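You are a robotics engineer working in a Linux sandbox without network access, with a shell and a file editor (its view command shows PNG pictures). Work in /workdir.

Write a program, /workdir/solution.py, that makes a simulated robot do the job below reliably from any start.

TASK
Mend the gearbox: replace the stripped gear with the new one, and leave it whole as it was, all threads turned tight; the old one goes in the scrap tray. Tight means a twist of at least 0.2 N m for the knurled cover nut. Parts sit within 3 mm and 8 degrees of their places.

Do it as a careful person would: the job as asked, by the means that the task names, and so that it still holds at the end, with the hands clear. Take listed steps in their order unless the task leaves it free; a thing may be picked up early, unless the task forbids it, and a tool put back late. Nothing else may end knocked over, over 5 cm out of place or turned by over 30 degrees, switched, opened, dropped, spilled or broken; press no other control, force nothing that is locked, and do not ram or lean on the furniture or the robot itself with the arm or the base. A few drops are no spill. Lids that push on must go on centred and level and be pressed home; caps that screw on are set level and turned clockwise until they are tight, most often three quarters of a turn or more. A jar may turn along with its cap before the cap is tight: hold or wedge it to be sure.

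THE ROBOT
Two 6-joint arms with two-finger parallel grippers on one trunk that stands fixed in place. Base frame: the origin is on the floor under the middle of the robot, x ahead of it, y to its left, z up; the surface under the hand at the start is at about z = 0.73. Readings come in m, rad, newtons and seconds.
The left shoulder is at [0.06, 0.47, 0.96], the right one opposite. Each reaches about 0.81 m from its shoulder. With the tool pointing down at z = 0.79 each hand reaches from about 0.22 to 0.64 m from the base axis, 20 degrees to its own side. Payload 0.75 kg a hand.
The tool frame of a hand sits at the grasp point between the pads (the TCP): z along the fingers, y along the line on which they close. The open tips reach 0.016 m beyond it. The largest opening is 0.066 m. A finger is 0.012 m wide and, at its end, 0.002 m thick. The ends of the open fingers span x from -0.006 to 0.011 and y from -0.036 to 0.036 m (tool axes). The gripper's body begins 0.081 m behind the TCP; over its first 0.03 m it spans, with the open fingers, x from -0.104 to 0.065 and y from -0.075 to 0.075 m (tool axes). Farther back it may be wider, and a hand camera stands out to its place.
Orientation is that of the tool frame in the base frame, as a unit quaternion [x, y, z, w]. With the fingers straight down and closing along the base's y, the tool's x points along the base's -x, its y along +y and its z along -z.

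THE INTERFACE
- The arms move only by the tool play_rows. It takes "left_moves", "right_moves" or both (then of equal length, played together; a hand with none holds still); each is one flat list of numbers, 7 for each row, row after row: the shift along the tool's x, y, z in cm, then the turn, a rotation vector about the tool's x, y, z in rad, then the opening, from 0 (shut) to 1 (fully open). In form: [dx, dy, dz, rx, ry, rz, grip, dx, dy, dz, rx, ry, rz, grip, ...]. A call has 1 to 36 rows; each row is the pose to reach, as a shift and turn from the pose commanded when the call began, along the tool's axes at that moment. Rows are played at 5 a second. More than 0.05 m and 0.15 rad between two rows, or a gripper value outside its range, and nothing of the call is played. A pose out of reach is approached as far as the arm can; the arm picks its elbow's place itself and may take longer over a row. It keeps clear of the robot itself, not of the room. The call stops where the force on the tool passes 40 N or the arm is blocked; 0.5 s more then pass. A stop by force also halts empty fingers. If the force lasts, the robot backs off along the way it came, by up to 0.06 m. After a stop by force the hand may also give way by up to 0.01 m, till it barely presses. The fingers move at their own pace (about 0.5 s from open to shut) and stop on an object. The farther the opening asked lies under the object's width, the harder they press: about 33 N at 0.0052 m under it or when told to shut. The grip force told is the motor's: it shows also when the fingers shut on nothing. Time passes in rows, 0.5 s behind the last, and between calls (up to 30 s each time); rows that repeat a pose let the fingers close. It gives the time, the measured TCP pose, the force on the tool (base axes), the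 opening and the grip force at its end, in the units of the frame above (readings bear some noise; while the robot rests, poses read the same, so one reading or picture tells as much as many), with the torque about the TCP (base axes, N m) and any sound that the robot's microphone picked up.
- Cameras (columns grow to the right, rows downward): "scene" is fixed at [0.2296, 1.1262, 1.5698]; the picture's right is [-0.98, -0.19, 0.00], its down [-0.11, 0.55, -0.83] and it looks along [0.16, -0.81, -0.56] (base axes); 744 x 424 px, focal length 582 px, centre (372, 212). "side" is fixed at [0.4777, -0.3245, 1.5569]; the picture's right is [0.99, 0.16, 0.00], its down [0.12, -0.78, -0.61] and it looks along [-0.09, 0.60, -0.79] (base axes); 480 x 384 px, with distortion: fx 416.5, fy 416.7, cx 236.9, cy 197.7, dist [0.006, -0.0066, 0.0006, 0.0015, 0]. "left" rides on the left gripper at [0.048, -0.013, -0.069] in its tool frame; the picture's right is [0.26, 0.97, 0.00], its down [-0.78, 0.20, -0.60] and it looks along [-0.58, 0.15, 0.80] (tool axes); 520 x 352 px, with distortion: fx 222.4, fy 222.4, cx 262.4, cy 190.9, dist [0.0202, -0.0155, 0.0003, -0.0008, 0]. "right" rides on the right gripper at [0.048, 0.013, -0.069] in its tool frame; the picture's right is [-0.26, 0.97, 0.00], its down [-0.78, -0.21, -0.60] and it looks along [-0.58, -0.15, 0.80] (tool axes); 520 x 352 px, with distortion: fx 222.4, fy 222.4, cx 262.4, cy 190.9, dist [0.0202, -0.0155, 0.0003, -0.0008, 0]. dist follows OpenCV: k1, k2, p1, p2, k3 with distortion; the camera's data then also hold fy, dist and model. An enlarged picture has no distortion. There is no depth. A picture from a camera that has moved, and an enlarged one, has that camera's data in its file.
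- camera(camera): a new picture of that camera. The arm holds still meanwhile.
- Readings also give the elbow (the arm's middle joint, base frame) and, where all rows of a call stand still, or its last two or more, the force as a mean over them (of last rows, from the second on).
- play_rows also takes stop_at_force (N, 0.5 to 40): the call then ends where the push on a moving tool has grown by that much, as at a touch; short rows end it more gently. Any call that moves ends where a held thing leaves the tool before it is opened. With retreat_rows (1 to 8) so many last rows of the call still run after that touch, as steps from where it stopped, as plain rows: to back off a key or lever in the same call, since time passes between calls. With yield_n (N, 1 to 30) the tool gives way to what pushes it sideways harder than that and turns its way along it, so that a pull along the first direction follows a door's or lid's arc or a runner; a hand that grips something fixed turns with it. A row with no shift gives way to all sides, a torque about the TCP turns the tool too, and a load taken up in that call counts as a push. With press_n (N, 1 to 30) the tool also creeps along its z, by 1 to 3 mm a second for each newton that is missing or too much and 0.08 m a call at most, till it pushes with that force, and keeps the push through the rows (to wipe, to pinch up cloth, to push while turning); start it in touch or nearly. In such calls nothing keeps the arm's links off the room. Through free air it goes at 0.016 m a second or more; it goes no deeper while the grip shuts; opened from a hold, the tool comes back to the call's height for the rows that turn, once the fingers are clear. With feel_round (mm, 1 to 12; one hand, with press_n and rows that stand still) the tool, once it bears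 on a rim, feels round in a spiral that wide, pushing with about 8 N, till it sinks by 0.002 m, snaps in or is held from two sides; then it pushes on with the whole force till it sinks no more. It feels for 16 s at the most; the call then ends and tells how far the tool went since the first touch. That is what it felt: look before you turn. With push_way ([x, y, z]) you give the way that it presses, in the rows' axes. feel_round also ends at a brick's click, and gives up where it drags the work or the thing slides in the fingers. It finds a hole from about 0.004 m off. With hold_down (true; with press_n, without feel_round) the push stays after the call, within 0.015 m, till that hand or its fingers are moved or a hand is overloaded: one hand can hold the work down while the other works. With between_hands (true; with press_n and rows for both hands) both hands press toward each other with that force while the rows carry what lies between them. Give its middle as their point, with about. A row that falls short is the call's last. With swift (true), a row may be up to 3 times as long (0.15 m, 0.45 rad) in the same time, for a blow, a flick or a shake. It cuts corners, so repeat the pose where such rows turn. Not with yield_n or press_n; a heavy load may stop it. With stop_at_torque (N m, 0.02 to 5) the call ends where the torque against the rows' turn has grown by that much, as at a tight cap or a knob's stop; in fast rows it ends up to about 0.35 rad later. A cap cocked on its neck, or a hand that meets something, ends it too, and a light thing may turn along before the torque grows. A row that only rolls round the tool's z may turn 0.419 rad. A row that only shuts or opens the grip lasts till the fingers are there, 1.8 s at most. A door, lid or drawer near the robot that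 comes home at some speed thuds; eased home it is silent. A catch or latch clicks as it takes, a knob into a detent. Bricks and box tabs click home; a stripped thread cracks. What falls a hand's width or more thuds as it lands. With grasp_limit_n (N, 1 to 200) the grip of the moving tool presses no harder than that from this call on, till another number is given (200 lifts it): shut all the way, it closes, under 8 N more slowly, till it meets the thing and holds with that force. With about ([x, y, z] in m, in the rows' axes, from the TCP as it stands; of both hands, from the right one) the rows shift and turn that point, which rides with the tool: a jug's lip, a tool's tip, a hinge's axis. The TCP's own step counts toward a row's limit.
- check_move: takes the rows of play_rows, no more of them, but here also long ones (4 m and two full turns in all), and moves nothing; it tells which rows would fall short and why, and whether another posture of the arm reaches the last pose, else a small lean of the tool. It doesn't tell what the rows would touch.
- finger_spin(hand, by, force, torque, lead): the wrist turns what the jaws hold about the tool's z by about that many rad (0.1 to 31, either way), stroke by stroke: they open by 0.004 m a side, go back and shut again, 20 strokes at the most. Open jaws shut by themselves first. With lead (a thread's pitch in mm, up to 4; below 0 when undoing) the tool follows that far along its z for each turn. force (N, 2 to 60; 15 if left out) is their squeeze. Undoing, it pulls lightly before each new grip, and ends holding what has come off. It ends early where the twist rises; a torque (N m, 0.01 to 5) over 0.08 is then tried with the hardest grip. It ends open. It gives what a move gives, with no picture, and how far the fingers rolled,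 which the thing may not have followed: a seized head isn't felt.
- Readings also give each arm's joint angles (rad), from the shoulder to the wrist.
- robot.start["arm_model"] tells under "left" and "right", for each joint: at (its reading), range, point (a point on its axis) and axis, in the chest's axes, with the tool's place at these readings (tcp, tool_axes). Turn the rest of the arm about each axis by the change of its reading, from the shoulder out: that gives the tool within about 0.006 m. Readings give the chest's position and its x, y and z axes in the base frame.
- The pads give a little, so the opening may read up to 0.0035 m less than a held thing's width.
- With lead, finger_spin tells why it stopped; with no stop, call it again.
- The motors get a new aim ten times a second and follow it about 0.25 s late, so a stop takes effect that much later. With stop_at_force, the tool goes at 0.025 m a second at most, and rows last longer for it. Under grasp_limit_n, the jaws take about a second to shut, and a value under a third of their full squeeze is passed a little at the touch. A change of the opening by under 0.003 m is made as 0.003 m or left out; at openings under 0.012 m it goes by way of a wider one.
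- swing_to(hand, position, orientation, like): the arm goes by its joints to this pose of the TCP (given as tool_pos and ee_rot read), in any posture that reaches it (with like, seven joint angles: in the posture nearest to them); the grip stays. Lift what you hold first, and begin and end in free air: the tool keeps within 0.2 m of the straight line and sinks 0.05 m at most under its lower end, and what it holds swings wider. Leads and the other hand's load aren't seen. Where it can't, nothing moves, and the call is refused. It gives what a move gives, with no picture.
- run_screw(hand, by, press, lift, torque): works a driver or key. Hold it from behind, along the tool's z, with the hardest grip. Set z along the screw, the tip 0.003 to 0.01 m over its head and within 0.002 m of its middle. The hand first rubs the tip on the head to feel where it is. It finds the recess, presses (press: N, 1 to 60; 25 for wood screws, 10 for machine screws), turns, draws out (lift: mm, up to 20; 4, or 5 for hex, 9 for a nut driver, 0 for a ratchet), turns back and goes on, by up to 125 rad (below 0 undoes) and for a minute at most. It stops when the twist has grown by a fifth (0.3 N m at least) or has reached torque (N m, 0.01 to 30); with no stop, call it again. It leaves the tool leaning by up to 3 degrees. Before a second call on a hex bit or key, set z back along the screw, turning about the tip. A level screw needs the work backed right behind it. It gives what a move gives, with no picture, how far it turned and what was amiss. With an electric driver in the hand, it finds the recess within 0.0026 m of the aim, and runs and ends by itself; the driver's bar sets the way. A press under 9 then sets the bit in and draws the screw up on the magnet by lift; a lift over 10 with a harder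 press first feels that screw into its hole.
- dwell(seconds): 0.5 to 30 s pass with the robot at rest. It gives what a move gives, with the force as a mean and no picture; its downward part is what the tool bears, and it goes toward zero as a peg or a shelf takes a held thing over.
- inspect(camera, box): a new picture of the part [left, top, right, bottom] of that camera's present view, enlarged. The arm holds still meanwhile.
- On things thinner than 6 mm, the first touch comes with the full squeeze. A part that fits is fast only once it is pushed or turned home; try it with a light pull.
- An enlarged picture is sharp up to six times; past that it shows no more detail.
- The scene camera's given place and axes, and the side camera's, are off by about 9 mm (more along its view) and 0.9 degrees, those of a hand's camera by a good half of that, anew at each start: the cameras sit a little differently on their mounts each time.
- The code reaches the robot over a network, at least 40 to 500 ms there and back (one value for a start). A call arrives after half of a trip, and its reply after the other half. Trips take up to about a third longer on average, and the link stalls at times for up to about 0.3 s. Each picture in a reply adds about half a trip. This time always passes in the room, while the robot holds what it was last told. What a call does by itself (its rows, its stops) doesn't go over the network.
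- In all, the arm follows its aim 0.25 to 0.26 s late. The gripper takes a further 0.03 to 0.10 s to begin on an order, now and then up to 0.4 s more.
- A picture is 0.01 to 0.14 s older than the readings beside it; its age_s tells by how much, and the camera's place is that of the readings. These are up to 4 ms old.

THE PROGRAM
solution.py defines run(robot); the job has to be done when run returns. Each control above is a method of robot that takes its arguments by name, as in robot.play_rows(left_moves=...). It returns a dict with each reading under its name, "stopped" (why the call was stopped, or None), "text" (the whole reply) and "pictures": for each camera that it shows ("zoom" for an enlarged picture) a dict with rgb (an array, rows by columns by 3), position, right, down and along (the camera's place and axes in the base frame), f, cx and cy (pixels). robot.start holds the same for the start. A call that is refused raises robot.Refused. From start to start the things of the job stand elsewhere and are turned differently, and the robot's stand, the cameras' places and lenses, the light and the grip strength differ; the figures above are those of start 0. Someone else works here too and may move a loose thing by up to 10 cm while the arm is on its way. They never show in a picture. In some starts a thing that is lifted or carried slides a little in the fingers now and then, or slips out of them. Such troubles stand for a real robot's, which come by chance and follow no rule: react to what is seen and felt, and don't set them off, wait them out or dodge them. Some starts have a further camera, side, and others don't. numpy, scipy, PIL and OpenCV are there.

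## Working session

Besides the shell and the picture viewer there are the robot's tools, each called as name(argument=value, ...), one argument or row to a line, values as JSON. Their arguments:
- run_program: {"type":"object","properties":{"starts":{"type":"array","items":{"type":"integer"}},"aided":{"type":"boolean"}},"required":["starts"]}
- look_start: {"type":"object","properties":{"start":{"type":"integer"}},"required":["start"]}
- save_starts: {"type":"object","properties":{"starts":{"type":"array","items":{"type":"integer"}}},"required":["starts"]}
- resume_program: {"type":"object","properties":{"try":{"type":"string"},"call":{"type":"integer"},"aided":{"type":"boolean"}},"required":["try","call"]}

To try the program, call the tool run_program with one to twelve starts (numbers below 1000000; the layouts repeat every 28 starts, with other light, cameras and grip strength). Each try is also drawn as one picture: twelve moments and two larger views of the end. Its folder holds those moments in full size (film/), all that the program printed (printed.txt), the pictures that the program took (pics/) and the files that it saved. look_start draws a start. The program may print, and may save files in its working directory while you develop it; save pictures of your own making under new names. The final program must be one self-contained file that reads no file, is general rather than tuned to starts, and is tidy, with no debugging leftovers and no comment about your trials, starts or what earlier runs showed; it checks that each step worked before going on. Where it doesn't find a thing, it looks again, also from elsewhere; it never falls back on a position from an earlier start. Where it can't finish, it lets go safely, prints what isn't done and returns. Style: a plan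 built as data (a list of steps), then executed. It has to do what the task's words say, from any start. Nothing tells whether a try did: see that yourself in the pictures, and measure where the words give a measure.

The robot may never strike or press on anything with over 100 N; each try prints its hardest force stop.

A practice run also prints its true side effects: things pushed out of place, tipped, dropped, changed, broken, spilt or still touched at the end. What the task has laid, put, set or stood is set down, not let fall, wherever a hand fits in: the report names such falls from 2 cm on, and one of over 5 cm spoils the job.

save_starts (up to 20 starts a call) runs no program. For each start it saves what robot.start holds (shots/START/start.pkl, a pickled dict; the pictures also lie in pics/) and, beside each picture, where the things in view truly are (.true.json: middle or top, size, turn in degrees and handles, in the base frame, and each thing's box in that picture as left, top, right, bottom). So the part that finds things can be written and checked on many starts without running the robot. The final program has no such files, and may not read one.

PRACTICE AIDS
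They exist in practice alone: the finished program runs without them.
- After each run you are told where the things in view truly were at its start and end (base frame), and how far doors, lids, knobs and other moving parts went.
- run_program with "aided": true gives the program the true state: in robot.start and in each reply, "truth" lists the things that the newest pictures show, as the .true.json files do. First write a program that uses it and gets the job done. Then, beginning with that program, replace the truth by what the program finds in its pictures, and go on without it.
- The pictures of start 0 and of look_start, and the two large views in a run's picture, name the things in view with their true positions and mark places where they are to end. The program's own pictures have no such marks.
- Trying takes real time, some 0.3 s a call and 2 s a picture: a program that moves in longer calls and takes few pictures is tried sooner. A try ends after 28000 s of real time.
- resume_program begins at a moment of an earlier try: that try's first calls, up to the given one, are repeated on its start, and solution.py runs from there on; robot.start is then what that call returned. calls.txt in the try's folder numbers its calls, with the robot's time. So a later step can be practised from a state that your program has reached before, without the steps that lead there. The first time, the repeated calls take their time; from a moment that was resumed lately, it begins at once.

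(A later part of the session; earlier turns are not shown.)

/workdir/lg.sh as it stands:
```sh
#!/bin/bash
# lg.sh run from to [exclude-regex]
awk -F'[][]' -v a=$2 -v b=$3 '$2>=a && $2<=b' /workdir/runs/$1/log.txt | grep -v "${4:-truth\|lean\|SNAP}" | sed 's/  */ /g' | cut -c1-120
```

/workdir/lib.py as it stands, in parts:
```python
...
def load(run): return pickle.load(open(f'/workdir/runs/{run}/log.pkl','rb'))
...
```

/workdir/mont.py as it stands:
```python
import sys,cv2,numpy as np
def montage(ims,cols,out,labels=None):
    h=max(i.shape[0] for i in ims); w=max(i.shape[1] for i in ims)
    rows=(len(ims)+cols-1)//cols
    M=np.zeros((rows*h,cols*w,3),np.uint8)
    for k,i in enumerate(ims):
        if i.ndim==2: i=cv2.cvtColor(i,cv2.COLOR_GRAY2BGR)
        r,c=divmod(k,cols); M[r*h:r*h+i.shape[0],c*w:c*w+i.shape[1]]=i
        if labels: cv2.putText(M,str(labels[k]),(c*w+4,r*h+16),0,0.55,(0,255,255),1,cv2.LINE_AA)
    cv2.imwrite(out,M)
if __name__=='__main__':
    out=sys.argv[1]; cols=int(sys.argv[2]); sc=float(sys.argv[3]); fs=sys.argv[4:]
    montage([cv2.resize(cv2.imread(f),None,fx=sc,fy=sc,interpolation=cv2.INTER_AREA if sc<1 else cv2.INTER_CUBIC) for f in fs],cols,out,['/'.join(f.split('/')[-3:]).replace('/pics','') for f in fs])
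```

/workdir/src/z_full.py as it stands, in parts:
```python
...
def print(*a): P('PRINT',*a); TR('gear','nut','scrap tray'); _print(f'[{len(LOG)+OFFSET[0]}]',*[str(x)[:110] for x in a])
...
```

```bash
cd /workdir; ./lg.sh 017_start26 0 60 'lean\|SNAP' | head -70; ls runs/017_start26 | tr '\n' ' '
```

```text
[0] ==== step 0 check the left camera t 0
[0] truth gearbox housing [0.391, 0.01, 0.783] -104.0 0 [0.742, 0.824]
[1] fit fingers q=0.95 [-7.2 -3. 2.1] yaw 0.1 tilt 0.2
[2] fit fingers q=0.95 [-0. -0. 0.1] yaw 0.0 tilt 0.1
[2] ==== step 1 check the right camera t None
[2] truth gearbox housing [0.391, 0.01, 0.783] -104.0 0 [0.742, 0.824]
[3] fit fingers q=0.95 [-1.2 1.4 -3.1] yaw 0.1 tilt 0.4
[4] fit fingers q=0.93 [-0. 0. 0.1] yaw -0.0 tilt 0.0
[4] ==== step 2 find the things t None
[4] truth gearbox housing [0.391, 0.01, 0.783] -104.0 0 [0.742, 0.824]
[7] fit wide q=0.00 [0. 0. 0.] yaw 0.0 tilt 0.0
[8] fit housing q=0.31 [690.7 61.6 737.2] yaw -0.0 tilt 2.4
[9] fit housing q=0.28 [780.4 -1.1 741.7] yaw 170.5 tilt 1.2
[10] fit housing q=0.34 [598.7 96.2 731.7] yaw 98.2 tilt 5.3
[11] fit housing q=0.28 [316.6 -16.2 748.5] yaw 97.5 tilt 2.6
[12] fit scrap tray q=0.16 [764.2 46. 742.1] yaw 83.4 tilt 0.5
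[13] fit scrap tray q=0.17 [749.5 -24.6 749. ] yaw 86.9 tilt 2.2
[14] fit scrap tray q=0.34 [455.7 -15.1 742.1] yaw 170.0 tilt 1.5
[15] fit scrap tray q=0.11 [352.8 21.9 740.6] yaw 83.1 tilt 1.1
[16] fit new gear q=0.15 [ 402. -103.2 734.5] yaw -4.5 tilt 1.9
[17] fit new gear q=0.14 [398.8 -55.4 745.3] yaw 1.4 tilt 2.2
[18] fit new gear q=0.14 [375.2 32.3 741.3] yaw -9.4 tilt 0.9
[19] fit new gear q=0.13 [801.1 -50. 740.8] yaw 2.7 tilt 1.2
[21] fit wide q=0.00 [0. 0. 0.] yaw 0.0 tilt 0.0
[22] fit housing q=0.32 [658. 58.9 742.5] yaw -0.6 tilt 3.5
[23] fit housing q=0.68 [376.4 -12.9 746.1] yaw 77.6 tilt 5.1
[24] fit scrap tray q=0.59 [527.1 0.9 742.3] yaw 49.9 tilt 0.1
[25] fit scrap tray q=0.15 [423.8 46.3 742. ] yaw 166.0 tilt 0.0
[26] fit scrap tray q=0.17 [776.8 58.9 742. ] yaw 84.1 tilt 0.0
[27] fit scrap tray q=0.17 [510.5 476.3 742. ] yaw 79.7 tilt 0.0
[28] fit new gear q=0.12 [473.1 47.5 742. ] yaw -5.2 tilt 0.0
[29] fit new gear q=0.84 [ 488.3 -114.2 742.1] yaw 7.1 tilt 0.1
[32] fit wide q=0.00 [0. 0. 0.] yaw 0.0 tilt 0.0
[33] fit scrap tray q=0.75 [559.9 -13.7 741.2] yaw 132.8 tilt 1.3
[36] fit housing q=0.74 [391.1 4.1 748. ] yaw -101.3 tilt 1.3
[38] fit housing q=0.76 [390. 8. 739.6] yaw -101.5 tilt 0.3
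[40] fit housing q=0.76 [386.6 6. 741.9] yaw -103.2 tilt 0.0
[41] fit board q=0.28 [474.5 1.9 742. ] yaw 94.3 tilt 0.0
[43] fit housing q=0.68 [376.8 6.1 738.6] yaw -103.7 tilt 0.3
[44] fit board q=0.30 [474.1 1.8 742. ] yaw 94.3 tilt 0.0
[47] fit new gear q=0.80 [ 488.7 -111.3 744.6] yaw 1.1 tilt 1.1
[49] fit scrap tray q=0.42 [533.6 -22.5 742.1] yaw 134.2 tilt 0.1
[49] PRINT Trouble: the scrap tray is not where it was
[49] truth gearbox housing [0.391, 0.01, 0.783] -104.0 0 [0.742, 0.824]
[49] truth gear cover [0.391, 0.01, 0.81] -104.0 0 [0.806, 0.814]
[49] truth new gear [0.49, -0.116, 0.755] 103.0 0 [0.742, 0.768]
[49] truth output gear [0.383, -0.025, 0.792] -104.0 0 [0.779, 0.805]
[49] truth knurled cover nut [0.391, 0.01, 0.821] -104.0 0 [0.814, 0.829]
[49] truth stripped gear [0.391, 0.01, 0.792] -104.0 0 [0.779, 0.805]
[49] truth scrap tray [0.531, -0.003, 0.753] 48.0 0 [0.742, 0.764]
[49] truth gearbox leaflet [0.786, -0.011, 0.863] -85.0 0 [0.73, 0.995]
[51] fit wide q=0.00 [0. 0. 0.] yaw 0.0 tilt 0.0
[52] fit scrap tray q=0.71 [554.4 -18. 741.8] yaw 134.0 tilt 0.5
[55] fit housing q=0.77 [388.4 4. 747.8] yaw -103.1 tilt 0.6
[57] fit housing q=0.76 [384.7 4.6 738.9] yaw -103.3 tilt 0.4
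[59] fit housing q=0.77 [385.7 5.5 742.1] yaw -103.4 tilt 0.0
[60] fit board q=0.28 [473.7 1.5 742. ] yaw 93.1 tilt 0.0
calls.txt film film.png fit_001_fingers.jpg fit_002_fingers.jpg fit_003_fingers.jpg fit_004_fingers.jpg fit_007_wide.jpg fit_008_housing.jpg fit_009_housing.jpg fit_010_housing.jpg fit_011_housing.jpg fit_012_scrap.jpg fit_013_scrap.jpg fit_014_scrap.jpg fit_015_scrap.jpg fit_016_new.jpg fit_017_new.jpg fit_018_new.jpg fit_019_new.jpg fit_021_wide.jpg fit_022_housing.jpg fit_023_housing.jpg fit_024_scrap.jpg fit_025_scrap.jpg fit_026_scrap.jpg fit_027_scrap.jpg fit_028_new.jpg fit_029_new.jpg fit_032_wide.jpg fit_033_scrap.jpg fit_036_housing.jpg fit_038_housing.jpg fit_040_housing.jpg fit_041_board.jpg fit_043_housing.jpg fit_044_board.jpg fit_047_new.jpg fit_049_scrap.jpg fit_051_wide.jpg fit_052_scrap.jpg fit_055_housing.jpg fit_057_housing.jpg fit_059_housing.jpg fit_060_board.jpg fit_062_housing.jpg fit_063_board.jpg fit_066_new.jpg fit_068_scrap.jpg fit_070_wide.jpg fit_071_scrap.jpg fit_074_housing.jpg fit_076_housing.jpg fit_078_housing.jpg fit_079_board.jpg fit_081_housing.jpg fit_082_board.jpg fit_085_new.jpg fit_087_scrap.jpg fit_089_wide.jpg fit_090_scrap.jpg fit_093_housing.jpg fit_095_housing.jpg fit_097_housing.jpg fit_098_board.jpg fit_100_housing.jpg fit_101_board.jpg fit_104_new.jpg fit_106_scrap.jpg fit_108_wide.jpg fit_109_scrap.jpg fit_112_housing.jpg fit_114_housing.jpg fit_116_housing.jpg fit_117_board.jpg fit_119_housing.jpg fit_120_board.jpg fit_123_new.jpg fit_125_scrap.jpg log.pkl log.txt pics printed.txt snap_0.pkl snap_1.pkl snap_2.pkl solution.py 
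```

```bash
cd /workdir; r=runs/017_start26; python3 mont.py v/a.png 3 0.55 $r/fit_021_wide.jpg $r/fit_024_scrap.jpg $r/fit_033_scrap.jpg $r/fit_049_scrap.jpg $r/fit_052_scrap.jpg runs/017_start0/fit_025_scrap.jpg
```

```text
(no output)
```

View /workdir/v/a.png

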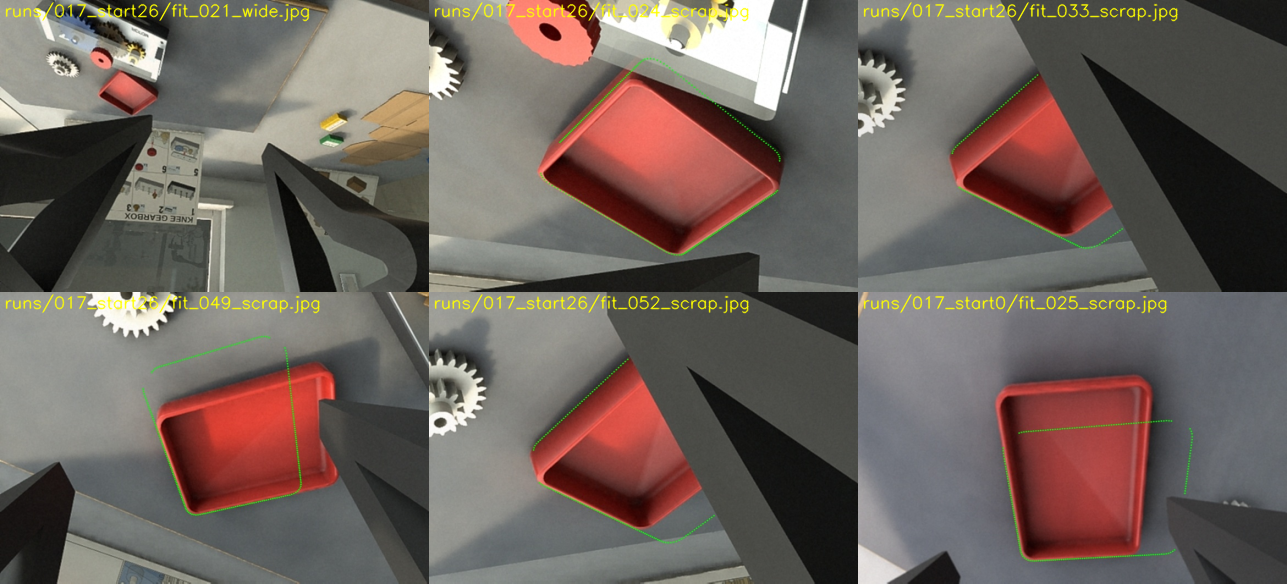

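```bash
cd /workdir; ./lg.sh 017_start0 44 140 | cut -c1-90; ./lg.sh 017_start0 370 405
```

```text
[44] fit scrap tray q=0.80 [431.5 -15. 744.8] yaw 129.4 tilt 3.1
[44] ==== step 3 unscrew the nut t None
[47] fit housing q=0.81 [387.4 243.2 741.6] yaw -116.8 tilt 0.5
[50] fit housing q=0.71 [385.8 244.3 742. ] yaw -116.8 tilt 0.5
[52] fit housing q=0.74 [385.6 241.8 741.8] yaw -116.8 tilt 0.4
[54] fit housing q=0.82 [387.1 243.2 742. ] yaw -116.9 tilt 0.2
[54] flange [ 0.4 -0.1 0. ] yaw 0.0 tilt 0.2
[56] fit housing q=0.81 [386.2 243.1 741.9] yaw -119.3 tilt 0.0
[57] fit nut q=0.93 [385.9 243.3 814.5] yaw -119.4 tilt 0.3
[61] fit nut q=0.93 [386. 243.5 814.4] yaw -119.4 tilt 0.1
[63] closed 24.8 at [ 1.7 -0.2 21.7] tiltxy [-0.1 -0. ]
[64] twist -5.1 tz 0.0 roll 2.55 gap 24.8
[67] fit nut q=0.93 [385.9 243.6 815.1] yaw -127.3 tilt 0.1
[70] closed 25.2 at [-0.2 0.1 21.9] tiltxy [0.2 0.1]
[71] twist -5.1 tz -0.08 roll 2.55 gap 25.2
[74] fit nut q=0.94 [386.1 243.7 816.2] yaw -137.2 tilt 0.1
[78] closed 24.8 at [ 1.2 -0.2 22.2] tiltxy [ 0.1 -0.3]
[79] twist -5.1 tz -0.01 roll 2.56 gap 24.8
[82] fit nut q=0.94 [385.9 243.5 816.7] yaw -129.1 tilt 0.1
[84] closed 25.2 at [ 0.4 0.2 21.9] tiltxy [0.1 0.2]
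[85] twist -5.1 tz 0.0 roll 2.54 gap 25.2
[88] fit nut q=0.93 [386. 243.5 817.5] yaw -122.0 tilt 0.1
[91] closed 25.6 at [ 0.1 0.2 22.2] tiltxy [0.1 0.1]
[92] twist -5.1 tz -0.07 roll 2.55 gap 25.6
[95] fit nut q=0.95 [385.9 243.6 818.5] yaw -116.0 tilt 0.1
[98] closed 24.8 at [ 1.1 -0.1 22.1] tiltxy [0. 0.1]
[99] twist -5.1 tz -0.01 roll 2.56 gap 24.8
[102] fit nut q=0.94 [385.9 243.7 819.3] yaw -112.3 tilt 0.1
[104] closed 25.2 at [ 0.7 -0.2 21.8] tiltxy [0. 0.]
[105] twist -5.1 tz -0.06 roll 2.54 gap 25.2
[108] fit nut q=0.95 [385.7 243.5 820.1] yaw -105.6 tilt 0.1
[110] closed 25.6 at [ 0.2 0.2 22.2] tiltxy [ 0.1 -0.1]
[111] twist -5.1 tz -0.04 roll 2.56 gap 25.6
[114] fit nut q=0.94 [385.9 243.8 820.5] yaw -98.6 tilt 0.1
[118] closed 25.2 at [ 0.8 -0.4 22.2] tiltxy [0.1 0.1]
[119] twist -5.1 tz -0.01 roll 2.55 gap 25.2
[122] fit nut q=0.94 [386.2 243.4 820.2] yaw -106.7 tilt 0.1
[124] closed 24.8 at [ 1.2 -0.1 21.6] tiltxy [-0.1 0. ]
[125] carry z 87.2 err [-0.6 0.2 -1.3] tilt 0.0 gap 24.8
[126] carry z 96.2 err [-0.7 0.4 -1. ] tilt 0.2 gap 24.8
[127] fit nut q=0.97 [385.5 243.7 837.3] yaw -108.2 tilt 0.2
[127] grip [ 1.2 0. 21.5] tiltxy [-0.3 0.1]
[127] ==== step 4 lay the nut aside t None
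[127] STOP board [448.5 430.3 742. ] yaw 56.9 tilt 0.0
[131] fit nut q=0.97 [447.3 431.4 762.5] yaw 56.9 tilt 0.1
[131] grip [ 1.3 -0.1 21.3] tiltxy [-0.1 0.3]
[132] carry z 10.0 err [ 0.7 -0. -0.4] tilt 0.0 gap 24.8
[133] carry z 3.0 err [ 0.4 0.2 -0.1] tilt 0.1 gap 24.8
[134] carry z -2.0 err [2. 0.1 2.8] tilt 0.4 gap 24.8
[135] carry z -6.0 err [ 3.1 -0.6 4.6] tilt 0.8 gap 24.8
[140] fit nut q=0.96 [451.6 430.5 743.3] yaw 45.4 tilt 0.7
[140] ==== step 5 lay the cover aside t None
[140] GRASP cover left [384.9 241. 823.5] yaw 60.7 tilt 0.0
[370] fit cover q=0.74 [386.5 242.6 805.7] yaw -119.1 tilt 0.6
[370] ==== step 11 fit the nut t None
[370] GRASP nut left [453.4 429.4 763.5] yaw 165.4 tilt 0.0
[373] fit nut q=0.94 [452.2 430.2 742.8] yaw 45.4 tilt 0.9
[377] fit nut q=0.96 [450.5 429.8 742.2] yaw 45.4 tilt 0.1
[380] closed 24.8 at [ 2.9 -0.6 21.2] tiltxy [-0.1 0.1]
[381] carry z 10.0 err [-0.4 -0.2 -0.4] tilt 0.1 gap 24.8
[382] carry z 20.0 err [-0.9 0.1 -1.2] tilt 0.2 gap 24.8
[383] fit nut q=0.98 [450.3 430.3 760.6] yaw 45.2 tilt 0.3
[383] grip [ 2.4 0.1 21.4] tiltxy [ 0. -0.3]
[383] STOP seat [386.5 242.8 820. ] yaw 31.0 tilt 0.0
[386] fit housing q=0.77 [384.6 244.1 741.1] yaw -119.1 tilt 1.0
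[387] carry z 94.4 err [ 0.1 -2. -0.1] tilt 0.5 gap 24.8
[388] fit nut q=0.98 [387. 242.1 836.4] yaw 30.9 tilt 0.5
[388] grip [ 2.4 0.1 21.3] tiltxy [ 0.2 -0.5]
[389] fit housing q=0.70 [386.6 242.8 742.3] yaw -119.0 tilt 0.2
[390] carry z 90.4 err [-0.5 1.1 -0.9] tilt 0.2 gap 24.8
[391] carry z 87.4 err [-0.1 -0.4 0.3] tilt 0.2 gap 24.8
[392] carry z 84.4 err [ 0.1 -0.4 -0.4] tilt 0.2 gap 24.8
[393] carry z 79.9 err [ 0. -1.3 2.9] tilt 0.2 gap 24.8
[394] carry z 75.5 err [ 2.2 -2.1 6.1] tilt 0.8 gap 24.8
[395] carry z 88.4 err [0.2 0.1 1.1] tilt 0.2 gap 24.8
[396] carry z 94.4 err [ 0.3 -1. 1.1] tilt 0.4 gap 24.8
[397] fit nut q=0.98 [386.2 242.2 838.5] yaw 31.2 tilt 5.5
[397] grip [ 3.6 0.1 20.3] tiltxy [-5.7 -0.4]
[398] fit housing q=0.69 [386.7 242.6 742. ] yaw -119.1 tilt 0.1
[399] carry z 90.4 err [0.6 0.1 1.4] tilt 0.1 gap 24.8
[400] carry z 87.4 err [-0.6 0.7 0.2] tilt 0.1 gap 24.8
[401] carry z 84.4 err [ 0.6 -0.1 0. ] tilt 0.2 gap 24.8
[402] carry z 90.4 err [-0.3 -0.2 -0.3] tilt 0.1 gap 24.8
[403] carry z 87.4 err [-0.4 -1.2 0.9] tilt 0.2 gap 24.8
[404] carry z 84.4 err [0.4 0. 0.2] tilt 0.1 gap 24.8
[405] carry z 79.9 err [ 1.7 -0.8 2.8] tilt 0.5 gap 24.8
```

```bash
cd /workdir; grep -n "PRINT\|====" runs/017_start6/log.txt | cut -c1-140; n=$(grep "step 11" runs/017_start6/log.txt | sed 's/\[\([0-9]*\)\].*/\1/'); ./lg.sh 017_start6 $n 520
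```

```text
1:[0] ==== step 0 check the left camera t 0
6:[2] ==== step 1 check the right camera t None
11:[4] ==== step 2 find the things t None
35:[25] ==== step 3 unscrew the nut t None
83:[104] ==== step 4 lay the nut aside t None
96:[118] ==== step 5 lay the cover aside t None
118:[149] ==== step 6 lay the output gear aside t None
142:[177] ==== step 7 put the stripped gear in the scrap tray t None
187:[238] ==== step 8 fit the new gear t None
228:[281] ==== step 9 fit the output gear t None
272:[326] ==== step 10 fit the cover t None
315:[370] ==== step 11 fit the nut t None
344:[406] ==== step 12 turn the nut tight t None
415:[515] ==== step 13 take the hands clear t None
418:[517] PRINT The gearbox is mended.
[370] fit cover q=0.72 [429.4 99.4 805.9] yaw -61.8 tilt 0.4
[370] ==== step 11 fit the nut t None
[370] GRASP nut left [376.9 358.4 763.5] yaw -179.4 tilt 0.0
[373] fit nut q=0.93 [375.1 357.5 741.8] yaw 150.4 tilt 0.8
[377] fit nut q=0.93 [374.7 358.6 742.7] yaw 150.8 tilt 0.2
[385] closed 25.5 at [ 3.2 -0.5 22.5] tiltxy [-0. 0.1]
[386] carry z 10.0 err [-0.3 0.4 -0.4] tilt 0.2 gap 25.5
[387] carry z 20.0 err [-0.3 0.1 -0.9] tilt 0.2 gap 25.5
[388] fit nut q=0.95 [374.6 359.4 761.3] yaw 150.5 tilt 1.1
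[388] grip [ 3. 0.1 22.3] tiltxy [-0.1 -0.9]
[388] STOP seat [429.5 99.4 820. ] yaw -1.7 tilt 0.0
[392] fit housing q=0.63 [427.3 102.7 741.6] yaw -61.6 tilt 0.7
[393] carry z 94.4 err [-0.6 -0.2 -0.4] tilt 0.1 gap 25.5
[394] fit nut q=0.94 [427.6 101.1 835.8] yaw -1.5 tilt 0.4
[394] grip [ 3. 0.2 22.5] tiltxy [-0.4 -1.1]
[395] fit housing q=0.71 [428.7 99.9 742. ] yaw -61.7 tilt 0.1
[396] carry z 90.4 err [ 0.1 -0. -0.6] tilt 0.0 gap 25.5
[397] carry z 87.4 err [-0.6 0.6 -2.5] tilt 0.3 gap 25.5
[398] carry z 84.4 err [0.1 0.3 0.6] tilt 0.1 gap 25.5
[399] carry z 79.9 err [0.1 0.3 0.4] tilt 0.1 gap 25.5
[400] carry z 75.5 err [0.8 0.3 3.2] tilt 0.3 gap 25.5
[405] fit housing q=0.67 [428.7 99.7 742.2] yaw -61.7 tilt 0.1
[406] fit nut q=0.94 [428.8 100.3 820.2] yaw -1.9 tilt 0.2
[406] ==== step 12 turn the nut tight t None
[409] fit housing q=0.72 [429.2 100.2 741.7] yaw -61.4 tilt 0.4
[412] fit housing q=0.72 [429.3 99. 741.7] yaw -61.5 tilt 0.2
[414] fit housing q=0.73 [429.7 99.2 742.5] yaw -61.8 tilt 0.3
[416] fit housing q=0.71 [429. 99.3 741.9] yaw -61.7 tilt 0.3
[416] flange [ 0. -0.2 0. ] yaw 0.0 tilt 0.3
[418] fit housing q=0.72 [429.2 99.8 741.8] yaw -61.5 tilt 0.2
[419] fit nut q=0.93 [429.3 99.8 820.7] yaw -1.7 tilt 0.5
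[423] fit nut q=0.94 [429.3 100.4 820.5] yaw -1.9 tilt 0.2
[426] closed 24.7 at [ 1. 0.1 22. ] tiltxy [-0.1 0. ]
[427] twist 5.1 tz 0.04 roll -2.56 gap 24.7
[430] fit nut q=0.92 [429.2 100.3 819.9] yaw -9.0 tilt 0.2
[433] closed 25.2 at [ 1.4 0.1 22.9] tiltxy [0. 0.1]
[434] twist 5.1 tz 0.07 roll -2.55 gap 25.2
[437] fit nut q=0.93 [428.9 100.2 819.1] yaw -15.5 tilt 0.2
[440] closed 25.5 at [ 0.8 -0.2 22.2] tiltxy [ 0.1 -0. ]
[441] twist 5.1 tz 0.04 roll -2.55 gap 25.5
[444] fit nut q=0.92 [428.5 100.4 818.3] yaw -21.2 tilt 0.2
[446] closed 25.0 at [ 0.2 0. 22.8] tiltxy [0.2 0. ]
[447] twist 5.1 tz 0.05 roll -2.55 gap 24.7
[450] fit nut q=0.92 [428.4 100.3 817.6] yaw -25.5 tilt 0.2
[452] closed 25.2 at [ 1.3 0.1 22.7] tiltxy [-0.1 -0. ]
[453] twist 5.1 tz 0.07 roll -2.55 gap 25.2
[456] fit nut q=0.93 [428.4 100.5 816.5] yaw -32.4 tilt 0.2
[458] closed 25.5 at [ 0.3 -0.1 23.1] tiltxy [0.1 0.1]
[459] twist 5.1 tz 0.05 roll -2.54 gap 25.5
[462] fit nut q=0.91 [428.6 100.2 815.8] yaw -23.4 tilt 0.2
[464] closed 24.4 at [ 1.4 -0.2 21.6] tiltxy [-0. 0.1]
[466] twist 5.1 tz 0.1 roll -2.56 gap 24.2
[469] fit nut q=0.92 [427.9 99.7 815.5] yaw -27.4 tilt 0.1
[470] twist 0.045 tz 0.04 roll 0.56 gap 37.2
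[471] twist 0.045 tz -0.01 roll 0.51 gap 37.2
[472] twist 0.045 tz 0.05 roll 0.47 gap 37.2
[473] twist 0.045 tz 0.02 roll 0.42 gap 37.2
[475] closed 24.7 at [ 3.7 -0.1 23.4] tiltxy [-0.1 0. ]
[476] twist 0.045 tz 0.03 roll 0.38 gap 24.7
[477] twist 0.045 tz 0.07 roll 0.33 gap 24.7
[478] twist 0.045 tz 0.06 roll 0.29 gap 24.7
[479] twist 0.045 tz 0.1 roll 0.24 gap 24.7
[480] twist 0.045 tz 0.06 roll 0.20 gap 24.7
[481] twist 0.045 tz 0.06 roll 0.15 gap 24.7
[481] felt 0.02 [0. 0.05 0.03 0.08 0.03 0.03]
[484] fit nut q=0.91 [427.6 100.2 815. ] yaw -28.1 tilt 0.2
[486] closed 24.7 at [ 0.7 0.1 22.2] tiltxy [0.2 0. ]
[488] !! {'stopped': 'stopped in row 6 (left hand): the torque grew by the amount asked; the commanded pose is now the m
[488] twist 5.1 tz -0.2 roll -0.33 gap 24.2
[491] fit nut q=0.92 [427. 100.2 815. ] yaw -31.3 tilt 0.1
[492] twist 0.045 tz 0.06 roll 0.58 gap 37.2
[493] twist 0.045 tz -0.02 roll 0.54 gap 37.2
[494] twist 0.045 tz 0.04 roll 0.49 gap 37.2
[495] twist 0.045 tz 0.04 roll 0.44 gap 37.2
[500] closed 24.7 at [ 4.4 0.2 23. ] tiltxy [-0.2 -0.1]
[501] twist 0.045 tz 0.25 roll 0.42 gap 24.7
[502] twist 0.045 tz 0.2 roll 0.37 gap 24.7
[503] twist 0.045 tz 0.11 roll 0.31 gap 24.7
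[504] twist 0.045 tz 0.21 roll 0.28 gap 24.4
[505] twist 0.045 tz 0.21 roll 0.24 gap 24.4
[506] twist 0.045 tz 0.3 roll 0.20 gap 24.2
[507] twist 0.045 tz 0.33 roll 0.17 gap 24.2
[508] twist 0.045 tz 0.43 roll 0.12 gap 24.2
[508] felt 0.03 [0.22 0.17 0.08 0.18 0.18 0.27 0.3 0.4 ]
[514] fit housing q=0.70 [426.1 100. 741.9] yaw -64.9 tilt 0.0
[515] fit nut q=0.92 [425.9 100.4 814.5] yaw -35.3 tilt 0.5
[515] ==== step 13 take the hands clear t None
[517] PRINT The gearbox is mended.
```

```bash
cd /workdir; for s in 3 13 16; do echo == $s; grep -n "fit nut\|closed\|twist\|PRINT\|flange" runs/017_start$s/log.txt | sed 's/^[0-9]*://; s/  */ /g' | awk -F'[][]' '$2>40' | head -42 | cut -c1-80; done
```

```text
== 3
[69] PRINT Trouble: the scrap tray is not where it was
[98] flange [ 0.5 -0.1 0. ] yaw 0.0 tilt 0.0
[101] fit nut q=0.95 [434.2 80.3 814.4] yaw -89.2 tilt 0.4
[105] fit nut q=0.94 [434.5 80.5 814.2] yaw -89.0 tilt 0.0
[110] closed 24.3 at [ 1. -0.2 21. ] tiltxy [0.1 0.1]
[111] twist -5.1 tz -0.06 roll 2.53 gap 24.3
[114] fit nut q=0.92 [433.5 80.8 815.4] yaw -97.3 tilt 0.1
[118] closed 25.4 at [ 1.3 0. 22.9] tiltxy [-0.1 -0.2]
[119] twist -5.1 tz -0.06 roll 2.55 gap 25.4
[122] fit nut q=0.94 [433.7 80.8 815.7] yaw -91.5 tilt 0.0
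[124] closed 25.4 at [ 2.2 0.2 22.6] tiltxy [-0.2 -0.2]
[125] twist -5.1 tz -0.08 roll 2.55 gap 24.8
[128] fit nut q=0.93 [433.5 80.9 816.8] yaw -79.9 tilt 0.0
[130] closed 25.4 at [ 1. 0. 21.6] tiltxy [0. 0.]
[131] twist -5.1 tz -0.01 roll 2.55 gap 25.4
[134] fit nut q=0.94 [433.7 80.9 817.6] yaw -87.8 tilt 0.0
[136] closed 25.4 at [ 0. 0.1 22.1] tiltxy [0.1 0.1]
[137] twist -5.1 tz -0.08 roll 2.54 gap 25.4
[140] fit nut q=0.94 [433.7 80.9 818.1] yaw -83.1 tilt 0.0
[145] closed 25.1 at [ 1.1 0.1 21.3] tiltxy [-0.1 -0.1]
[146] twist -5.1 tz -0.08 roll 2.56 gap 24.8
[149] fit nut q=0.93 [433.6 81. 819.1] yaw -94.9 tilt 0.0
[153] closed 25.4 at [ 2. 0. 22.2] tiltxy [-0.2 -0.1]
[154] twist -5.1 tz 0.01 roll 2.55 gap 25.4
[157] fit nut q=0.94 [433.7 81. 819.8] yaw -88.2 tilt 0.0
[159] closed 25.4 at [ 1.5 0.2 21.5] tiltxy [ 0.1 -0.1]
[160] twist -5.1 tz 0.01 roll 2.55 gap 25.4
[163] fit nut q=0.94 [433.9 81. 820.3] yaw -83.9 tilt 0.0
[165] closed 24.8 at [ 0.5 -0.1 21.3] tiltxy [0.1 0. ]
[166] twist -5.1 tz -0.02 roll 2.55 gap 24.8
[169] fit nut q=0.15 [434.1 78.5 820.3] yaw -80.5 tilt 0.0
[169] PRINT Trouble: the nut is not where it was
[181] flange [0.9 0. 0. ] yaw -0.0 tilt 0.1
[184] fit nut q=0.17 [429.3 81.8 813.4] yaw -81.8 tilt 0.3
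[184] PRINT Trouble: the nut is not on its shaft
[187] fit nut q=0.18 [429.4 80.6 813.9] yaw -84.7 tilt 0.2
[190] fit nut q=0.31 [476.4 46.2 741.3] yaw 0.7 tilt 0.2
[193] fit nut q=0.28 [483.3 45.3 742.6] yaw 2.5 tilt 0.2
[197] fit nut q=0.28 [ 522.8 -144.9 740.7] yaw 0.4 tilt 0.1
[198] fit nut q=0.25 [590.8 -76.1 741.9] yaw -3.0 tilt 0.1
[199] fit nut q=0.26 [596.6 -79.4 742.3] yaw -6.3 tilt 0.1
[202] fit nut q=0.26 [ 520.3 -150.3 740. ] yaw 0.3 tilt 0.3
== 13
[65] flange [ 0.5 -0.3 0. ] yaw 0.0 tilt 0.1
[68] fit nut q=0.89 [477. 75.2 814.1] yaw -133.3 tilt 0.6
[72] fit nut q=0.90 [477.1 75.5 814. ] yaw -133.6 tilt 0.1
[77] closed 24.8 at [ 1.3 0.5 21.7] tiltxy [0. 0.]
[78] twist -5.1 tz -0.05 roll 2.55 gap 24.8
[81] fit nut q=0.91 [477.2 76. 814.8] yaw -142.3 tilt 0.2
[86] closed 24.8 at [ 3. 0. 19.6] tiltxy [-0.3 0. ]
[87] twist -5.1 tz -0.03 roll 2.55 gap 24.8
[90] fit nut q=0.90 [477.1 76. 815.7] yaw -138.7 tilt 0.1
[92] closed 25.2 at [ 1.3 0. 21.2] tiltxy [ 0.1 -0.1]
[93] twist -5.1 tz -0.06 roll 2.55 gap 25.2
[96] fit nut q=0.91 [477.1 76. 816.4] yaw -131.8 tilt 0.1
[99] closed 25.5 at [ 1.6 0.2 21.8] tiltxy [ 0. -0.]
[100] twist -5.1 tz -0.08 roll 2.55 gap 25.5
[103] fit nut q=0.92 [477.2 76.1 817.3] yaw -142.0 tilt 0.1
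[106] closed 24.8 at [-0.8 -0.1 24.3] tiltxy [0.1 0. ]
[107] twist -5.1 tz -0.01 roll 2.55 gap 24.8
[110] fit nut q=0.94 [477. 75.8 818.1] yaw -152.2 tilt 0.1
[112] closed 25.2 at [ 1. 0.3 22.3] tiltxy [-0.3 0. ]
[113] twist -5.1 tz -0.02 roll 2.55 gap 25.2
[116] fit nut q=0.96 [477.2 76.1 818.7] yaw -145.5 tilt 0.1
[119] closed 25.5 at [ 1.5 -0.2 20.2] tiltxy [-0. -0.]
[120] twist -5.1 tz -0.04 roll 2.55 gap 25.5
[123] fit nut q=0.93 [476.9 76.1 819.6] yaw -154.4 tilt 0.1
[126] closed 25.2 at [ 0.1 0.1 22.4] tiltxy [0.1 0.2]
[127] twist -5.1 tz 0.02 roll 2.56 gap 24.8
[130] fit nut q=0.94 [477.6 76.3 820.1] yaw -153.3 tilt 0.1
[135] closed 25.2 at [ 0.3 -0.3 24.2] tiltxy [0.1 0. ]
[136] twist -5.1 tz 0.04 roll 2.55 gap 25.2
[139] fit nut q=0.15 [479.5 72.1 820.2] yaw -160.5 tilt 0.0
[139] PRINT Trouble: the nut is not where it was
[151] flange [ 0.6 -0.3 0. ] yaw -0.0 tilt 0.1
[154] fit nut q=0.15 [474.2 78.8 817.2] yaw -153.0 tilt 0.1
[154] PRINT Trouble: the nut is not on its shaft
[157] fit nut q=0.16 [473.7 75.2 813.3] yaw -153.0 tilt 0.9
[160] fit nut q=0.26 [501.5 69. 741.6] yaw -4.5 tilt 0.2
[161] fit nut q=0.21 [543.7 76.4 740.1] yaw 2.2 tilt 0.1
[162] fit nut q=0.29 [631.1 138.3 742.8] yaw -3.6 tilt 0.1
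[163] fit nut q=0.26 [ 446.1 -230.7 742.1] yaw 4.8 tilt 0.1
[166] fit nut q=0.23 [531.3 110.1 740.9] yaw -4.3 tilt 0.1
[167] fit nut q=0.23 [511.3 53.1 742.3] yaw -0.7 tilt 0.5
[168] fit nut q=0.27 [ 534. -179.7 743.2] yaw 2.5 tilt 0.5
== 16
[56] flange [0.3 0.1 0. ] yaw 0.0 tilt 0.1
[59] fit nut q=0.93 [355.5 -57. 813.6] yaw -145.7 tilt 0.2
[63] fit nut q=0.95 [355.9 -57.1 813.9] yaw -145.8 tilt 0.1
[65] closed 24.5 at [ 1.1 -0.6 23.3] tiltxy [ 0.1 -0.1]
[66] twist -5.1 tz -0.1 roll 2.55 gap 24.5
[69] fit nut q=0.94 [353.8 -56.1 815. ] yaw -153.8 tilt 0.1
[73] closed 25.5 at [ 1.2 -0.3 21.3] tiltxy [-0. 0.]
[74] twist -5.1 tz -0.09 roll 2.55 gap 25.5
[77] fit nut q=0.93 [353.1 -56.3 815.6] yaw -147.7 tilt 0.1
[82] closed 25.2 at [ 0.1 0. 21.8] tiltxy [0. 0.]
[83] twist -5.1 tz -0.04 roll 2.55 gap 24.8
[86] fit nut q=0.94 [352.9 -56. 816.4] yaw -147.4 tilt 0.1
[91] closed 25.2 at [ 1.6 -0.2 22. ] tiltxy [-0.1 -0.2]
[92] twist -5.1 tz -0.01 roll 2.55 gap 25.2
[95] fit nut q=0.94 [349.8 -55. 817.1] yaw -138.1 tilt 0.1
[97] closed 25.5 at [ 0.5 0.1 21.5] tiltxy [ 0.1 -0. ]
[98] twist -5.1 tz 0.02 roll 2.55 gap 25.5
[101] fit nut q=0.94 [348.4 -54.8 818.1] yaw -146.2 tilt 0.1
[103] closed 25.2 at [ 1.7 0. 20.8] tiltxy [-0.2 -0.3]
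[104] twist -5.1 tz -0.08 roll 2.54 gap 24.8
[107] fit nut q=0.16 [344. -53.2 818.6] yaw -154.2 tilt 0.0
[107] PRINT Trouble: the nut is not where it was
[119] flange [0.4 0. 0. ] yaw -0.0 tilt 0.1
[122] fit nut q=0.94 [342. -54.9 818.5] yaw -132.5 tilt 1.7
[126] fit nut q=0.77 [342.3 -53.7 819. ] yaw -132.9 tilt 0.2
[129] closed 24.8 at [ 0.8 0.1 21.1] tiltxy [ 0. -0.]
[130] twist -5.1 tz 0.02 roll 2.55 gap 24.5
[133] fit nut q=0.73 [337.3 -52.7 819.7] yaw -123.5 tilt 0.2
[138] closed 25.5 at [ 1.4 -0.3 22.9] tiltxy [ 0.1 -0.1]
[139] twist -5.1 tz -0.04 roll 2.54 gap 25.5
[142] fit nut q=0.73 [335.6 -52.7 820.2] yaw -116.7 tilt 0.2
[144] closed 25.2 at [ 0.6 -0.2 21.9] tiltxy [0.3 0.1]
[145] twist -5.1 tz 0.01 roll 2.54 gap 25.2
[148] fit nut q=0.15 [333.7 -57.1 820. ] yaw -112.9 tilt 0.0
[148] PRINT Trouble: the nut is not where it was
[160] flange [ 0.3 -0.1 0. ] yaw -0.0 tilt 0.1
[163] fit nut q=0.16 [335.6 -55.9 813.3] yaw -111.4 tilt 0.6
[163] PRINT Trouble: the nut is not on its shaft
[166] fit nut q=0.16 [334.8 -56.2 812.5] yaw -110.9 tilt 0.5
[170] fit nut q=0.25 [382.6 -49.3 744.4] yaw 3.1 tilt 0.5
[171] fit nut q=0.24 [ 348.9 -360.9 741.9] yaw 8.5 tilt 0.3
[172] fit nut q=0.22 [ 311.6 -100.4 742. ] yaw 6.4 tilt 0.2
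```

```bash
cd /workdir; cat t5.py; python3 t5.py 017_start16 60 108
```

```text
import sys,pickle
from lib import *
run=sys.argv[1]; a,b=int(sys.argv[2]),int(sys.argv[3])
d=pickle.load(open(f'runs/{run}/log.pkl','rb'))
class R: start=d['start']
arms={s:Arm(R,s) for s in('left','right')}
for i,(name,kw,o,x) in enumerate(d['log']):
    if name!='play_rows': continue
    s='left' if 'left_moves' in kw else 'right'; A=arms[s]
    rows=np.array(kw[s+'_moves']).reshape(-1,7); q0=A.q.copy(); base=A.aim
    aims=[base@pose(turn(r[3:6]),r[:3]/100) for r in rows]
    A.aim=aims[-1]; A.note(o)
    if o['stopped']: A.aim=A.read
    if a<=i+1<=b:
        qa=A.solve(aims[-1],A.q); qb=A.solve(aims[-2],A.q) if len(aims)>1 else qa
        print(i+1,s[0],len(rows),'t %.1f'%o['t'],'dq',np.round((A.q-q0)*1e3).astype(int),'lag',np.round((qb-A.q)*1e3).astype(int),'rest',np.round((qa-A.q)*1e3).astype(int),'pos',np.round(A.read[:3,3]*1e3,1),'F',o[s+'_force'])
60 r 1 t 85.9 dq [ 0  0 -1  0  0  0] lag [  0 -27  -8   1  -2   2] rest [  0 -27  -8   1  -2   2] pos [355.3 -56.1 871.2] F [-4.2, -4.8, -2.1]
61 r 8 t 88.1 dq [  3  27  25  -9 -50  10] lag [  3 -14  -6   1  -1   2] rest [ -1 -27 -11   4   0  -2] pos [355.1 -56.1 850.6] F [-1.9, -2.5, 0.0]
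62 r 11 t 90.9 dq [    0     0     0     2     0 -3831] lag [  0 -28  -9   0  -1  -8] rest [  0 -28  -9   0  -1  -8] pos [355.5 -56.2 850.8] F [0.2, 0.3, -0.4]
64 r 6 t 93.0 dq [  4  10  23   0 -35   5] lag [  1 -13  -5   4  -4   2] rest [ -2 -27  -9   2  -2  -1] pos [356.4 -58.7 839.1] F [0.0, -0.3, -1.4]
65 r 1 t 94.0 dq [ 0  0  0 -2  0  0] lag [ -3 -27  -9   4  -2  -1] rest [ -3 -27  -9   4  -2  -1] pos [356.3 -58.6 839.2] F [-0.3, -1.0, 0.0]
66 r 36 t 101.8 dq [  -8    3   -8    0   16 5088] lag [   2  -30   -6    5  -12 -137] rest [  3 -31  -5   5 -13   5] pos [352.4 -56.9 840.1] F [2.6, 5.2, 1.7]
67 r 1 t 102.8 dq [ 1  0  0  5 -4  2] lag [  2 -31  -5   0  -9   3] rest [  2 -31  -5   0  -9   3] pos [354.1 -57.2 840. ] F [-0.2, 0.5, -1.0]
68 r 14 t 106.2 dq [    2    -1     5    -2   -12 -5093] lag [  0 -30 -10   1   3  -5] rest [  0 -30 -10   1   3  -5] pos [355.1 -56.7 839.1] F [3.8, 5.0, -0.9]
70 r 6 t 108.2 dq [-3  0  0 -1  0 -4] lag [ -3 -45   1   0  -4  -1] rest [  1 -31  -4   2  -2   2] pos [353.7 -55.8 839.2] F [3.3, 4.7, -1.4]
71 r 6 t 110.0 dq [ 2 -1  0  3  0  0] lag [  2 -45   3  -1  -5   6] rest [ -1 -31  -2  -1  -3   3] pos [354.8 -56.6 839.5] F [1.6, 0.5, -0.5]
72 r 6 t 111.8 dq [ 0 -1  6 -2 -2  0] lag [  0 -46  -1  -1  -3   7] rest [  0 -31  -6   1  -1   4] pos [353.6 -57.3 838.3] F [7.0, 8.5, -0.6]
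73 r 1 t 113.4 dq [ 1 -1  1 -1 -1  2] lag [ -1 -31  -8   2   0   2] rest [ -1 -31  -8   2   0   2] pos [353.8 -57.6 838.3] F [5.3, 5.5, 0.2]
74 r 36 t 121.3 dq [  -4    3   -8   -1   11 5089] lag [   0  -31   -5    2   -6 -133] rest [  0 -31  -4   2  -7   9] pos [351.8 -56.2 839.2] F [0.4, 1.4, 1.0]
75 r 1 t 122.2 dq [ 1  0  0  0 -4 13] lag [ -1 -31  -4   3  -2  -4] rest [ -1 -31  -4   3  -2  -4] pos [352.8 -55.9 839.3] F [4.0, 3.4, 0.3]
76 r 14 t 125.7 dq [    1     0     4     1    -4 -5111] lag [ -1 -31  -8   0   2  -2] rest [ -1 -31  -8   0   2  -2] pos [353.2 -56.7 838.3] F [5.9, 7.5, -1.3]
78 r 6 t 127.9 dq [ 1 -9 12  2 -6  6] lag [  2 -41  -7  -4   0   0] rest [ -1 -27 -12  -1   2  -3] pos [353.1 -58.5 839.6] F [-1.0, -0.1, -1.5]
79 r 6 t 129.7 dq [ 0  0  1 -2  0 -7] lag [ -1 -12 -19  -3   5  -1] rest [ -1 -26 -14   0   3   3] pos [352.9 -58.4 839.6] F [0.7, -0.1, 0.3]
80 r 6 t 131.6 dq [-5  1  0  0 -1  0] lag [  1 -12 -20  -3   7   6] rest [  4 -26 -15   0   5   3] pos [351.  -56.8 839.4] F [-0.2, -0.7, -1.0]
81 r 6 t 133.4 dq [ 4  4 -8  0  4  5] lag [  3 -15 -14  -3   4   2] rest [  1 -30  -8   0   2  -1] pos [353.3 -57.1 839.4] F [-0.4, -1.0, -2.0]
82 r 1 t 135.2 dq [-1  1 -1 -1  1  2] lag [  1 -30  -7   1   1  -3] rest [  1 -30  -7   1   1  -3] pos [352.9 -56.7 839.4] F [-0.5, -2.3, 0.4]
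83 r 36 t 143.0 dq [  -1   -1   -4    0    4 5099] lag [   0  -26  -12    2    4 -142] rest [  0 -26 -11   2   3  -1] pos [352.9 -56.1 841.1] F [2.2, 5.0, 0.0]
84 r 1 t 143.8 dq [0 0 0 0 0 0] lag [  0 -26 -11   2   3  -1] rest [  0 -26 -11   2   3  -1] pos [352.9 -56.1 841.1] F [3.6, 5.5, -0.6]
85 r 14 t 147.2 dq [    0     0    -4     0     7 -5099] lag [  0 -26  -7   1  -4  -4] rest [  0 -26  -7   1  -4  -4] pos [352.9 -56.4 842.1] F [0.5, -0.9, -0.1]
87 r 6 t 149.4 dq [  3  -1  14  -2 -15   5] lag [  1 -44  -9   2   4   0] rest [ -2 -29 -15   2   6  -3] pos [353.1 -58.3 838.7] F [3.4, 4.6, -2.3]
88 r 6 t 151.2 dq [-3  0 -7  2  3 -5] lag [ -2 -44 -14   3   6  -2] rest [  1 -30  -9   1   4   1] pos [352.9 -56.3 840.6] F [4.0, 5.0, -1.4]
89 r 6 t 153.0 dq [ 2 -4  7 -2  2  3] lag [  2 -40 -10   2   5   1] rest [ -1 -25 -15   2   2  -2] pos [352.  -58.3 840.9] F [-4.9, -6.0, -0.8]
90 r 6 t 154.8 dq [ 0  4 -5  0  1  0] lag [ -4 -14 -17   5  -1  -5] rest [ -1 -29 -11   2   1  -2] pos [352.7 -57.8 840.2] F [-1.4, -2.0, -1.9]
91 r 1 t 156.4 dq [ 1  0 -1  0  1  0] lag [ -2 -29 -11   3   0  -2] rest [ -2 -29 -11   3   0  -2] pos [352.9 -58.  840.4] F [-0.1, 0.4, 0.5]
92 r 36 t 164.2 dq [  -8    4   -9   -4   15 5089] lag [   4  -33   -2    4  -14 -136] rest [  4 -34  -2   4 -14   6] pos [348.5 -55.5 841.3] F [4.4, 5.8, 2.8]
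93 r 1 t 165.2 dq [ 0  0  0  4 -5  6] lag [  4 -33  -2   0  -9   0] rest [  4 -33  -2   0  -9   0] pos [349.7 -55.3 841.4] F [2.4, 2.7, 0.0]
94 r 14 t 168.6 dq [    4     0    10    -3    -6 -5093] lag [  0 -33 -12   2  -3  -8] rest [  0 -33 -12   2  -3  -8] pos [350.  -57.9 838.8] F [2.7, 4.2, -3.2]
96 r 6 t 170.8 dq [ -4  -6   5   3 -11  -7] lag [ -3 -44  -6   5   2  -2] rest [  0 -30 -11   3   4   0] pos [349.7 -55.9 840.5] F [3.7, 3.5, -1.0]
97 r 1 t 172.4 dq [0 0 0 0 0 0] lag [  0 -30 -11   3   4   0] rest [  0 -30 -11   3   4   0] pos [349.6 -55.8 840.6] F [-1.5, -0.8, -0.1]
98 r 36 t 180.2 dq [  -4    0   -4    2    8 5096] lag [   1  -28  -12    3   -1 -143] rest [  1 -28 -11   3  -1  -1] pos [347.9 -55.1 841.7] F [1.6, 3.1, -0.6]
99 r 1 t 181.0 dq [ 0  0  0 -2 -4  4] lag [  1 -28 -11   5   3  -5] rest [  1 -28 -11   5   3  -5] pos [348.1 -54.3 841.7] F [3.3, 4.4, -1.2]
100 r 14 t 184.4 dq [    2     0     0     2     2 -5100] lag [ -1 -28 -10   2   0  -6] rest [ -1 -28 -10   2   0  -6] pos [349.1 -55.4 841.9] F [5.2, 6.3, -0.7]
102 r 6 t 186.6 dq [ 0 -1  6  0 -1  0] lag [ -3 -47  -4   1  -3  -4] rest [  0 -32 -10   1  -1  -1] pos [347.9 -56.6 840.7] F [0.4, 1.2, -3.9]
103 r 1 t 188.2 dq [ 1  0  0 -2  0  0] lag [ -2 -32 -10   3  -1  -1] rest [ -2 -32 -10   3  -1  -1] pos [348.2 -56.8 840.9] F [2.4, 4.3, -0.5]
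104 r 36 t 196.1 dq [ -14   -1    0   -7   12 5087] lag [  10  -31  -10    5  -13 -132] rest [ 10 -31  -9   5 -13  10] pos [339.9 -54.  841.4] F [-2.2, -2.8, 1.1]
105 r 1 t 197.0 dq [  9   0   0   5 -12   7] lag [  2 -31  -9   0  -1   3] rest [  2 -31  -9   0  -1   3] pos [345.6 -55.1 841.4] F [0.5, 0.9, -0.2]
106 r 14 t 200.4 dq [    3    -1     1    -3    -2 -5087] lag [ -1 -30 -10   2   1  -5] rest [ -1 -30 -10   2   1  -5] pos [346.6 -55.3 841.8] F [3.2, 3.9, -1.5]
108 r 1 t 201.7 dq [0 0 0 0 0 0] lag [ -1 -30 -10   2   1  -5] rest [ -1 -30 -10   2   1  -5] pos [346.7 -55.3 841.9] F [-1.1, -1.7, -1.9]
```

```bash
cd /workdir; python3 - <<'E'
from lib import *
d=load('017_start0')
for i in list(range(130,137))+list(range(390,396))+list(range(403,408)):
    n,kw,o,x=d['log'][i]
    if n=='play_rows': print(i+1,o['left_tool_pos'],o['left_force'],o['left_ft_torque'],o['left_grip_force'])
print(d['log'][133][2]['text'])
E
cat runs/017_start16/printed.txt | tail -30 | cut -c1-300
```

```text
132 [0.4508, 0.43, 0.7719] [-3.6, 0.5, -2.1] [-0.02, -0.3, 0.02] 9.5
133 [0.4505, 0.4302, 0.7652] [-1.1, 0.3, 1.2] [0.0, 0.16, -0.04] 10.3
134 [0.452, 0.4301, 0.7631] [-1.2, -0.5, 4.2] [0.07, 0.04, -0.02] 9.4
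135 [0.4529, 0.4294, 0.7609] [-2.9, -0.9, 6.6] [-0.06, -0.24, 0.01] 9.6
136 [0.4533, 0.4293, 0.7611] [4.1, -0.8, -1.4] [0.07, 0.29, -0.03] 9.2
137 [0.453, 0.4289, 0.7612] [-3.9, -0.1, -1.4] [0.03, -0.28, -0.01] 0.0
391 [0.3895, 0.2412, 0.85] [-1.0, 0.8, -0.6] [0.0, 0.02, -0.01] 9.4
392 [0.3896, 0.2412, 0.8464] [1.2, 0.0, -1.8] [0.0, 0.02, -0.02] 9.3
393 [0.3895, 0.2403, 0.8452] [-5.6, 3.9, -0.6] [-0.15, -0.22, 0.01] 9.7
394 [0.3915, 0.2396, 0.844] [3.2, -1.9, 6.2] [0.15, 0.23, 0.0] 9.6
395 [0.3919, 0.2396, 0.8519] [-3.1, 2.8, -2.5] [-0.09, -0.22, -0.02] 9.9
396 [0.3897, 0.2406, 0.8579] [4.2, -4.6, 0.4] [0.11, 0.21, 0.0] 9.7
404 [0.3891, 0.2418, 0.8463] [4.1, -2.7, -0.4] [0.07, 0.23, 0.03] 10.3
405 [0.3902, 0.2411, 0.8444] [-1.7, -0.3, 2.0] [-0.07, -0.16, 0.02] 9.5
406 [0.3917, 0.2405, 0.8426] [1.3, 0.7, 4.8] [0.03, -0.1, -0.04] 9.2
407 [0.3915, 0.2405, 0.8503] [-0.8, -0.3, -0.4] [0.15, 0.27, 0.02] 9.7
408 [0.3898, 0.2407, 0.8551] [7.0, -4.2, -0.9] [0.14, 0.24, 0.04] 9.8
t: 367.4
left_tool_pos: [0.452, 0.4301, 0.7631]
left_ee_rot: [0.128, 0.992, -0.01, 0.015]
left_force: [-1.2, -0.5, 4.2]
left_ft_torque: [0.07, 0.04, -0.02]
left_grip_width: 0.0248
left_grip_force: 9.4
left_joint angles: [0.091, 0.504, 0.0, 1.946, 0.033, 0.665, -0.192]
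left_elbow: [0.2561, 0.452, 1.1939]
right_tool_pos: [0.2797, -0.4192, 1.0509]
right_ee_rot: [0.002, 1.0, -0.002, 0.002]
right_force: [-0.5, 0.6, -1.1]
right_ft_torque: [-0.02, -0.03, 0.02]
right_grip_width: 0.0659
right_grip_force: 0.1
right_joint angles: [0.23, -0.443, 0.0, 2.035, -0.005, 1.548, 0.232]
right_elbow: [-0.0129, -0.4869, 1.257]
left joints allow a turn about the tool's z of: [2.793, -3.142]
chest position: [0.0, -0.0, 0.96]
chest axes: [[1.0, 0.0, 0.0001], [0.0, 1.0, 0.0001], [-0.0001, -0.0001, 1.0]]
[107] Trouble: the nut is not where it was
[148] Trouble: the nut is not where it was
[163] Trouble: the nut is not on its shaft
[241] Trouble: not found: nut
[320] Trouble: not found: nut
[320] Gave up (not found: nut). Not done: unscrew the nut; lay the nut aside; lay the cover aside; lay the output ge
```

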